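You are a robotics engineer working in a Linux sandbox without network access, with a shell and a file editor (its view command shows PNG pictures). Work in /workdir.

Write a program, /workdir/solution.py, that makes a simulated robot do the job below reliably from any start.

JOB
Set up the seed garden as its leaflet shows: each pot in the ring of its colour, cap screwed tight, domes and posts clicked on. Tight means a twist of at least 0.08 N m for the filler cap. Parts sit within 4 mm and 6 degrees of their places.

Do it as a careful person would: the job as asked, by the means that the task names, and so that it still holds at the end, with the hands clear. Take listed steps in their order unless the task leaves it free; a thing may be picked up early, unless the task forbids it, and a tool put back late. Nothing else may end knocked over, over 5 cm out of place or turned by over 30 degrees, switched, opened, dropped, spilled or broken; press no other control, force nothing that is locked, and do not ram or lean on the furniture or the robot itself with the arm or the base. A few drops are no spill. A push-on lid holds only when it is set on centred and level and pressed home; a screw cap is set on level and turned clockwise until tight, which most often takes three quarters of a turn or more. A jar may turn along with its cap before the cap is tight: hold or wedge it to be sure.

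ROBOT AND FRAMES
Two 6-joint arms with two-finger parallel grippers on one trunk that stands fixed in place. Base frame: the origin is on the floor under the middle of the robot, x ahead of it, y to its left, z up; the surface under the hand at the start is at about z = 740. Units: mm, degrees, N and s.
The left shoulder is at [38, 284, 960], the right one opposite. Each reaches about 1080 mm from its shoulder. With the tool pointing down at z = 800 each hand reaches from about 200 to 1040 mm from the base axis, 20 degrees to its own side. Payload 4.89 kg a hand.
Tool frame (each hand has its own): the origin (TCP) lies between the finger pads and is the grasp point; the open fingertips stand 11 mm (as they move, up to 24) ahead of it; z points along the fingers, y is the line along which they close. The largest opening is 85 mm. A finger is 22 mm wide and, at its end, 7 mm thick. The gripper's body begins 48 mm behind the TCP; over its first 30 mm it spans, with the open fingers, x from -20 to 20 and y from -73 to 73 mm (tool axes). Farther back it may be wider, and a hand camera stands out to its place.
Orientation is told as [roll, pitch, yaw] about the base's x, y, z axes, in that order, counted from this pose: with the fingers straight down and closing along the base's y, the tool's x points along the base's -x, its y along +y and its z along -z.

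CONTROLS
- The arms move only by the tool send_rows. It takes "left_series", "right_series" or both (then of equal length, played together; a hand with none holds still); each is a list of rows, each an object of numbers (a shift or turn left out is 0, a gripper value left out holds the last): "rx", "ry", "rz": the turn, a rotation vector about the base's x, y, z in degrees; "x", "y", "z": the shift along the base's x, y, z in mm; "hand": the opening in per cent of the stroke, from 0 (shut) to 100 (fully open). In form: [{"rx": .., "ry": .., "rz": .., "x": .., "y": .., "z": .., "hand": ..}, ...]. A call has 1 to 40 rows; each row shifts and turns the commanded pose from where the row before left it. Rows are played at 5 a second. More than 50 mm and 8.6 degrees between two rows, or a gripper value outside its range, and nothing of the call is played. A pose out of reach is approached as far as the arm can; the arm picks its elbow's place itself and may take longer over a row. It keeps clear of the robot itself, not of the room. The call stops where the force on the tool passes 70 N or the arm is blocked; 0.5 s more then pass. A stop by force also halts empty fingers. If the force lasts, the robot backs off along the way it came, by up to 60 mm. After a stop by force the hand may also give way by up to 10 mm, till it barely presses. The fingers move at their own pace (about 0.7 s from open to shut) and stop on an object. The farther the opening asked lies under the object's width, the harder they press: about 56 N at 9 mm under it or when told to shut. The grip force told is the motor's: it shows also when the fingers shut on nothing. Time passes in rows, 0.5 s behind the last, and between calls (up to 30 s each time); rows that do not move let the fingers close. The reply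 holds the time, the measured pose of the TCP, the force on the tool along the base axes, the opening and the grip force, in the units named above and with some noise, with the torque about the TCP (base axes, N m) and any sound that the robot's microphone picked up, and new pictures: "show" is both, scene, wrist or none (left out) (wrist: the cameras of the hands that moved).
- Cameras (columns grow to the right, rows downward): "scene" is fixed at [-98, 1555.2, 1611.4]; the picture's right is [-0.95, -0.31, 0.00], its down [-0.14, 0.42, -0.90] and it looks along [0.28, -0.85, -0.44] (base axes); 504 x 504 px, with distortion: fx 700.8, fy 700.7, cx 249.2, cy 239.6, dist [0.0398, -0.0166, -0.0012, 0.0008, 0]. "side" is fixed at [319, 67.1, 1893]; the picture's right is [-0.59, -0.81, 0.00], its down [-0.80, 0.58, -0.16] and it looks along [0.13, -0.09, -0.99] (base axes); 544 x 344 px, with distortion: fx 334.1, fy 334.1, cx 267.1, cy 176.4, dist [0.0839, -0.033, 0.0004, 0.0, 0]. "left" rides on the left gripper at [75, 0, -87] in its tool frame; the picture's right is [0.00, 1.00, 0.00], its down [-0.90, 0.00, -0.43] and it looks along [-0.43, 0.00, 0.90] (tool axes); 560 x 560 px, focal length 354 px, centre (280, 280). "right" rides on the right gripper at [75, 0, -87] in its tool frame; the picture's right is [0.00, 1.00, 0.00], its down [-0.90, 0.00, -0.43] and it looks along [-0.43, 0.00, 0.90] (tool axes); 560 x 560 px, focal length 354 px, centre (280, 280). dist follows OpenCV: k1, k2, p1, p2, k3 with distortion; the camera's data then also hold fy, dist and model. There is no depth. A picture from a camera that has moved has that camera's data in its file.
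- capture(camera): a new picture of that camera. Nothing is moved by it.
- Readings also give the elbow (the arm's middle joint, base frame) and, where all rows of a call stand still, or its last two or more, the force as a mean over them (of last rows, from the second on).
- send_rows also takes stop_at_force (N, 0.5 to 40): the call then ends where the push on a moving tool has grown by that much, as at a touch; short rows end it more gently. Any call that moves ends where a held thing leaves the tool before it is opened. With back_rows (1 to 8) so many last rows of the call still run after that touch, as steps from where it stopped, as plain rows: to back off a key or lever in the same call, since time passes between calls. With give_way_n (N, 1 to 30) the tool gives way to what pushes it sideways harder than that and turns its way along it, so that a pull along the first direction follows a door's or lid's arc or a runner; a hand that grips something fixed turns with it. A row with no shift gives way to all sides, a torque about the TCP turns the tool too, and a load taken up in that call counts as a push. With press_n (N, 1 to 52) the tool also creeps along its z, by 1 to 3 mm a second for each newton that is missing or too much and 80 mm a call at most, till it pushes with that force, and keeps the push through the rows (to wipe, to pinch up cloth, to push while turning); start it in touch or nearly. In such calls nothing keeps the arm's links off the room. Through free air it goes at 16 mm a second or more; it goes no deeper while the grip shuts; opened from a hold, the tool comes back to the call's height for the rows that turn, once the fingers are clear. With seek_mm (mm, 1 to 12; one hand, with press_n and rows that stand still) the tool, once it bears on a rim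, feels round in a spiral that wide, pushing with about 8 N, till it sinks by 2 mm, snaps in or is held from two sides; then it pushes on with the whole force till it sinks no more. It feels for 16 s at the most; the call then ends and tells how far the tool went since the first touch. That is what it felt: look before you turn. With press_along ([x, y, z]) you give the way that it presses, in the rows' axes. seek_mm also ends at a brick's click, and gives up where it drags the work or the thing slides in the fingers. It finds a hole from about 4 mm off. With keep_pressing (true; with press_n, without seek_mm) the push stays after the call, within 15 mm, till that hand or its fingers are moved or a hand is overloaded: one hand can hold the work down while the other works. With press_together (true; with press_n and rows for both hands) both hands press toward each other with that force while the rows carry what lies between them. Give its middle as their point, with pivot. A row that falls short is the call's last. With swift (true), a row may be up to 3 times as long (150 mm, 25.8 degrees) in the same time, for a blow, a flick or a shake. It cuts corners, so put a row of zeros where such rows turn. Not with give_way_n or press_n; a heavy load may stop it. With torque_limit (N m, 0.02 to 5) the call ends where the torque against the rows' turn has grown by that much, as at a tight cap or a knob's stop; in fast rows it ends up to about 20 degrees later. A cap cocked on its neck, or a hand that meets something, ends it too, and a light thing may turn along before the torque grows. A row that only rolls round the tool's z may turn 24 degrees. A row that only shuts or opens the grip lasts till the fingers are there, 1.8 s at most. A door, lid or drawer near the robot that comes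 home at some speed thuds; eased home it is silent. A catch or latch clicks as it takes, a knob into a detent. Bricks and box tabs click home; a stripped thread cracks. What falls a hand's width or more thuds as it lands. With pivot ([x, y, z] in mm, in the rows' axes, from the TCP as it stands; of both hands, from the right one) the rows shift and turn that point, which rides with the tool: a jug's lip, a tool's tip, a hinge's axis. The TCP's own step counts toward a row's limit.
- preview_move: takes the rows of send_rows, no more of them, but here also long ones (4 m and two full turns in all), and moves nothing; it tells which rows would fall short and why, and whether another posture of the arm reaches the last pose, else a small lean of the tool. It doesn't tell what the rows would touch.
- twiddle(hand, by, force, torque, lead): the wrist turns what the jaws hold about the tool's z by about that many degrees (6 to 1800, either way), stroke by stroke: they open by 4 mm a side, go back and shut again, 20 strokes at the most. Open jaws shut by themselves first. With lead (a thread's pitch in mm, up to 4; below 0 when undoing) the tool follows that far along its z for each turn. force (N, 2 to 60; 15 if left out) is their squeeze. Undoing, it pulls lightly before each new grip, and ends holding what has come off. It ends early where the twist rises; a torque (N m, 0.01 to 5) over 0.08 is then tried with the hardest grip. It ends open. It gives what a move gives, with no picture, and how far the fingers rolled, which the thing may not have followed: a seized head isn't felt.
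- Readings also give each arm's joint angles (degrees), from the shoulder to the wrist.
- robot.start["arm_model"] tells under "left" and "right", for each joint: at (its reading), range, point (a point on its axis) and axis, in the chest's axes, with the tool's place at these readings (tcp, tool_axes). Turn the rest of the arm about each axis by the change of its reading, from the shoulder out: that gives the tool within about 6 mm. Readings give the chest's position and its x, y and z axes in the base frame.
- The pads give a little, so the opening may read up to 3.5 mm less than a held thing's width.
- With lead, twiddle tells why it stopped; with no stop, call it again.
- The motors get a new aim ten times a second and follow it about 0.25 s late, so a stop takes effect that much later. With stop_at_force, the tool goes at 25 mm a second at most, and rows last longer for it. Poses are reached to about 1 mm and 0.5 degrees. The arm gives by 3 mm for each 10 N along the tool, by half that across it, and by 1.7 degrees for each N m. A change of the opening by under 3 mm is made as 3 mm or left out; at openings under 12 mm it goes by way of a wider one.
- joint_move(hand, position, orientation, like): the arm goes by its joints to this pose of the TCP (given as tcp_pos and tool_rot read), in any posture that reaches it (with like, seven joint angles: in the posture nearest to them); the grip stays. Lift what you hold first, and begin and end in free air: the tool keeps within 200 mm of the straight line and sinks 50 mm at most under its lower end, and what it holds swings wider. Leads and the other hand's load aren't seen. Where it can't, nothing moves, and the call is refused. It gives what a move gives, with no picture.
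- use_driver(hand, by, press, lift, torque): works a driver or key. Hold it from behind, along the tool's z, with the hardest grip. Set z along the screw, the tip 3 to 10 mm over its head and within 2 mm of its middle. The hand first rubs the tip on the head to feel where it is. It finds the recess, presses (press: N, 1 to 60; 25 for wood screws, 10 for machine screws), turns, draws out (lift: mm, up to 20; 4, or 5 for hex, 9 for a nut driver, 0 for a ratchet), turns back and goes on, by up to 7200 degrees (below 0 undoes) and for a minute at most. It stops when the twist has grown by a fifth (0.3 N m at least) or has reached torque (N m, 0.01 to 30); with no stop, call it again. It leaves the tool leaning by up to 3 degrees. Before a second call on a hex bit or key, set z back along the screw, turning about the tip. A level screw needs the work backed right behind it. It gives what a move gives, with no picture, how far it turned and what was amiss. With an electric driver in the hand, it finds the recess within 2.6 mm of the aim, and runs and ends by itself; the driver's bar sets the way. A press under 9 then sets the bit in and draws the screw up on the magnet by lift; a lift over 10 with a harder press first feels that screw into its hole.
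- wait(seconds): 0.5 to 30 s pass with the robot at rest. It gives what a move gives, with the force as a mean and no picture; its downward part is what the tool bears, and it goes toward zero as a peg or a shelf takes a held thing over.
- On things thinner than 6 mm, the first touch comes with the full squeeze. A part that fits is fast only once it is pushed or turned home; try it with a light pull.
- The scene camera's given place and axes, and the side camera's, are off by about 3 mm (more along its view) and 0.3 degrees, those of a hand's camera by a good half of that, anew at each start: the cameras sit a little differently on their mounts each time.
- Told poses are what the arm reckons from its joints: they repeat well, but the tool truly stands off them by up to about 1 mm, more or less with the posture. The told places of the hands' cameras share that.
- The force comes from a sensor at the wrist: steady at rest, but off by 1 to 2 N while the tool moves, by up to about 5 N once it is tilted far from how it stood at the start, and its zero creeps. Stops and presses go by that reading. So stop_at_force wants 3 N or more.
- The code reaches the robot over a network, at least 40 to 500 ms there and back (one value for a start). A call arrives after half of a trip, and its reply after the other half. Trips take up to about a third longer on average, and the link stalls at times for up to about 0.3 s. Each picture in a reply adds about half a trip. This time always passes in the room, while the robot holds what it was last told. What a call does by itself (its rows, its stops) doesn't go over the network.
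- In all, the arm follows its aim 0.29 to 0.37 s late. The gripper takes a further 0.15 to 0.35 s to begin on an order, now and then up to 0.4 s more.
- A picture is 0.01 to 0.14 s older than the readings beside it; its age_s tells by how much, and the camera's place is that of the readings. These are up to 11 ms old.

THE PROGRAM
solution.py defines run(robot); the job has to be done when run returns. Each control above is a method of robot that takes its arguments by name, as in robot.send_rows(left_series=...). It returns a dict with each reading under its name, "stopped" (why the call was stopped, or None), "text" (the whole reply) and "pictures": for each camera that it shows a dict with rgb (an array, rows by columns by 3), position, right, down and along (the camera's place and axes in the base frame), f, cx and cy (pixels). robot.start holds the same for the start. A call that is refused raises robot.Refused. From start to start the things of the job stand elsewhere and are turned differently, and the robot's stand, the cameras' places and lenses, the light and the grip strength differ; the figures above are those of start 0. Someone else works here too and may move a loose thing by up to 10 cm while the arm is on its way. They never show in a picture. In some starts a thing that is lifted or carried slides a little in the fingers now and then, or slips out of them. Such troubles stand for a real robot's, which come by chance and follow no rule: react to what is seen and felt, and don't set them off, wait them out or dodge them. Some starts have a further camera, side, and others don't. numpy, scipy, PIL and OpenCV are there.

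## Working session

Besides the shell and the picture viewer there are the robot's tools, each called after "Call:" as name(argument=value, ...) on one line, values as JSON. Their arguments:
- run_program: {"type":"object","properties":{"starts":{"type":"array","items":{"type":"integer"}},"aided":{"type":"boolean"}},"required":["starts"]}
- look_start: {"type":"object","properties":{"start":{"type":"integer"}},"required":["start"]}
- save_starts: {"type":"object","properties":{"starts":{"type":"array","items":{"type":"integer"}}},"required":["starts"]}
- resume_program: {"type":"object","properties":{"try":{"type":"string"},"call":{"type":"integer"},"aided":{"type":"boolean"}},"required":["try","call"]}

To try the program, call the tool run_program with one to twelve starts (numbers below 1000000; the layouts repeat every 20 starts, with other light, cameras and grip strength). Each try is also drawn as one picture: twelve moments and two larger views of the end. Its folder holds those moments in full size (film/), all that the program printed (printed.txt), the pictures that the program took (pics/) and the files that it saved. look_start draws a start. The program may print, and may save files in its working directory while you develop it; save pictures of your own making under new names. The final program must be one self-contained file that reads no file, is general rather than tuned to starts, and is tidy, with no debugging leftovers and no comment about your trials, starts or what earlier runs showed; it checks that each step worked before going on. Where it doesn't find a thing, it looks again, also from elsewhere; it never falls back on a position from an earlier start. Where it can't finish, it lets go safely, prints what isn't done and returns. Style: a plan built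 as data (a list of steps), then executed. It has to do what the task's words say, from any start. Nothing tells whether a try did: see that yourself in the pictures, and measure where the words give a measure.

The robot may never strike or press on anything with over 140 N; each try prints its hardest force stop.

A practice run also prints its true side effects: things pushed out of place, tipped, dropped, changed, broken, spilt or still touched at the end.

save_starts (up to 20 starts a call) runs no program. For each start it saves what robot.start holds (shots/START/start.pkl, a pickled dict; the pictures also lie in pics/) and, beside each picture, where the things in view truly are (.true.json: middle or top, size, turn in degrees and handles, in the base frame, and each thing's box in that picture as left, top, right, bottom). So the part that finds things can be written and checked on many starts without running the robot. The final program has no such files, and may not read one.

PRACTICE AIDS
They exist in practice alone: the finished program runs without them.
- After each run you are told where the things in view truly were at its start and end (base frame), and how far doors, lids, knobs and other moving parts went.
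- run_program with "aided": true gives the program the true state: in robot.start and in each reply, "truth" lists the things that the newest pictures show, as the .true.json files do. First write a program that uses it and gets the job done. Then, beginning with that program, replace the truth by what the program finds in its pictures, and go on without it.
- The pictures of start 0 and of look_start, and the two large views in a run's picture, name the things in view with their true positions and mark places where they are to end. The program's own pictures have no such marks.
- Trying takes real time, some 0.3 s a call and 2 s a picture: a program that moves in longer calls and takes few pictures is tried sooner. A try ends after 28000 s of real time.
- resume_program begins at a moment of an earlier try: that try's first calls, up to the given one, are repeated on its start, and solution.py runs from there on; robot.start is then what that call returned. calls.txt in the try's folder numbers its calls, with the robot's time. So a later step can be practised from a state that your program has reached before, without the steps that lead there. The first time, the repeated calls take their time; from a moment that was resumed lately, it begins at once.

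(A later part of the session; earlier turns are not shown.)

View /tmp/sheet.png

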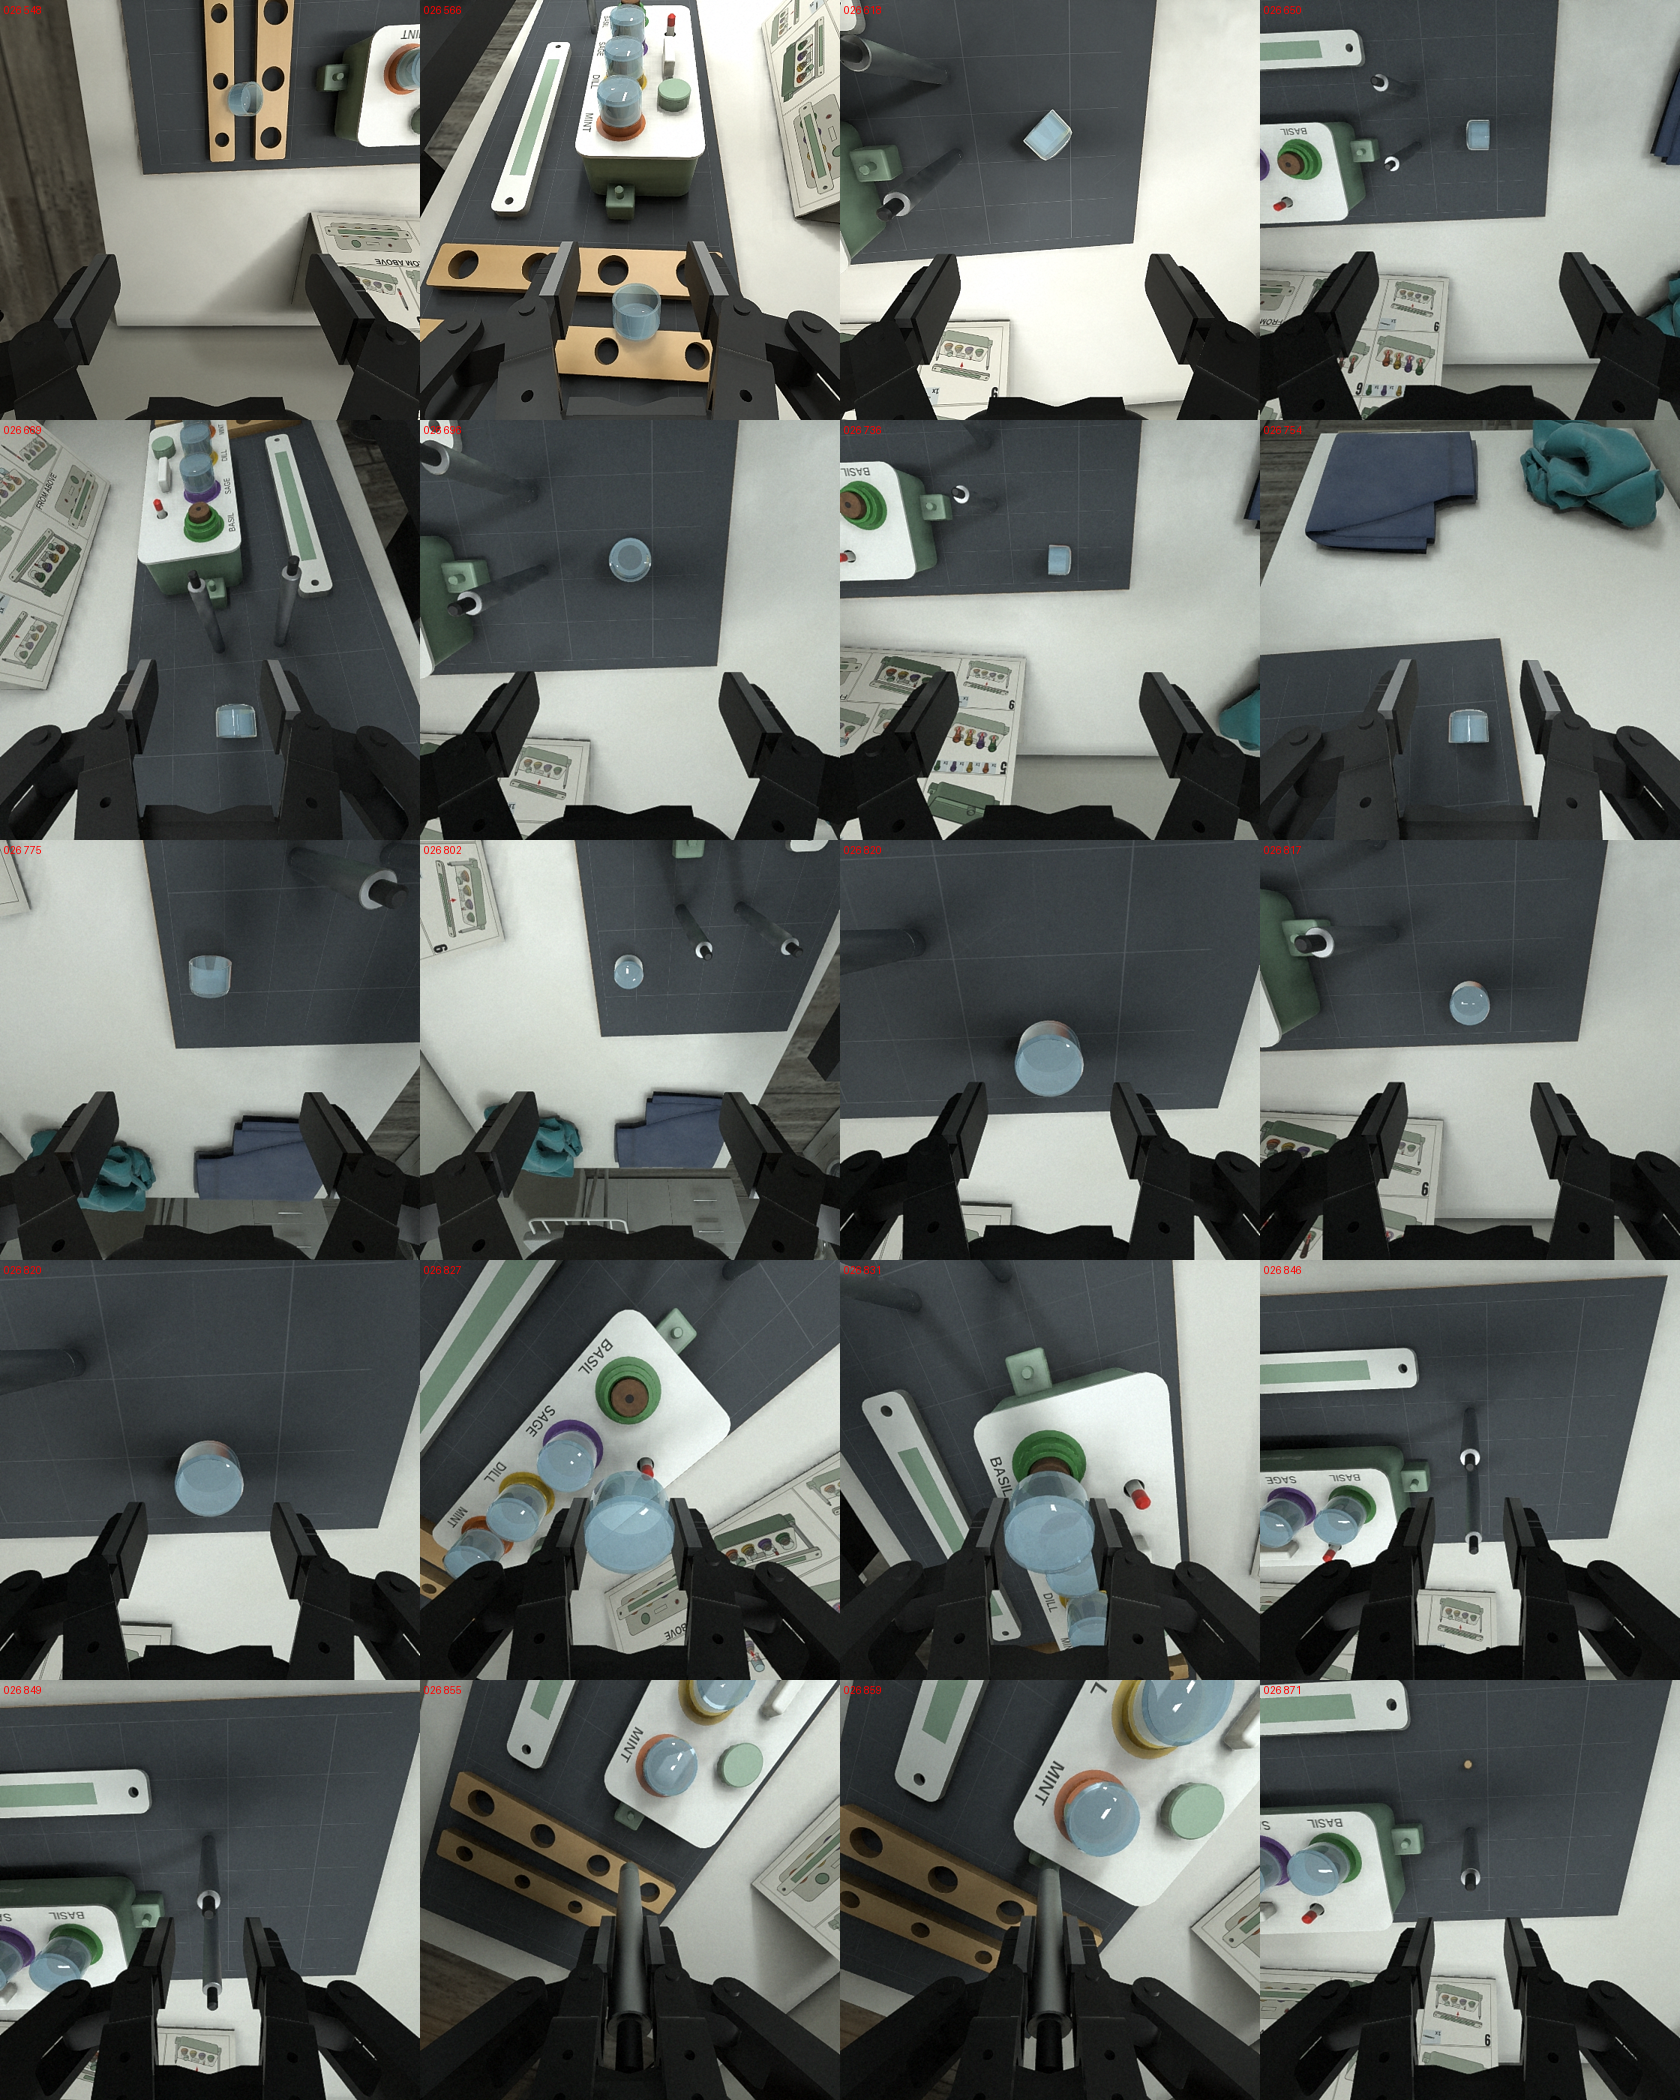

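```bash
cd /workdir && cmp solution.py final_062.py && echo "same as tested build" && python3 -m py_compile solution.py && echo compiles && wc -l solution.py && grep -nE "open\(|pickle|truth|np\.load|imread|imwrite|\.save\(" solution.py; grep -nE "^(import|from) " solution.py
```

```text
same as tested build
compiles
1641 solution.py
8:from dataclasses import dataclass, field, replace
9:from functools import cache, cached_property
10:from itertools import count, product
12:import cv2
13:import numpy as np
14:from scipy.spatial import KDTree
15:from scipy.spatial.transform import Rotation
```

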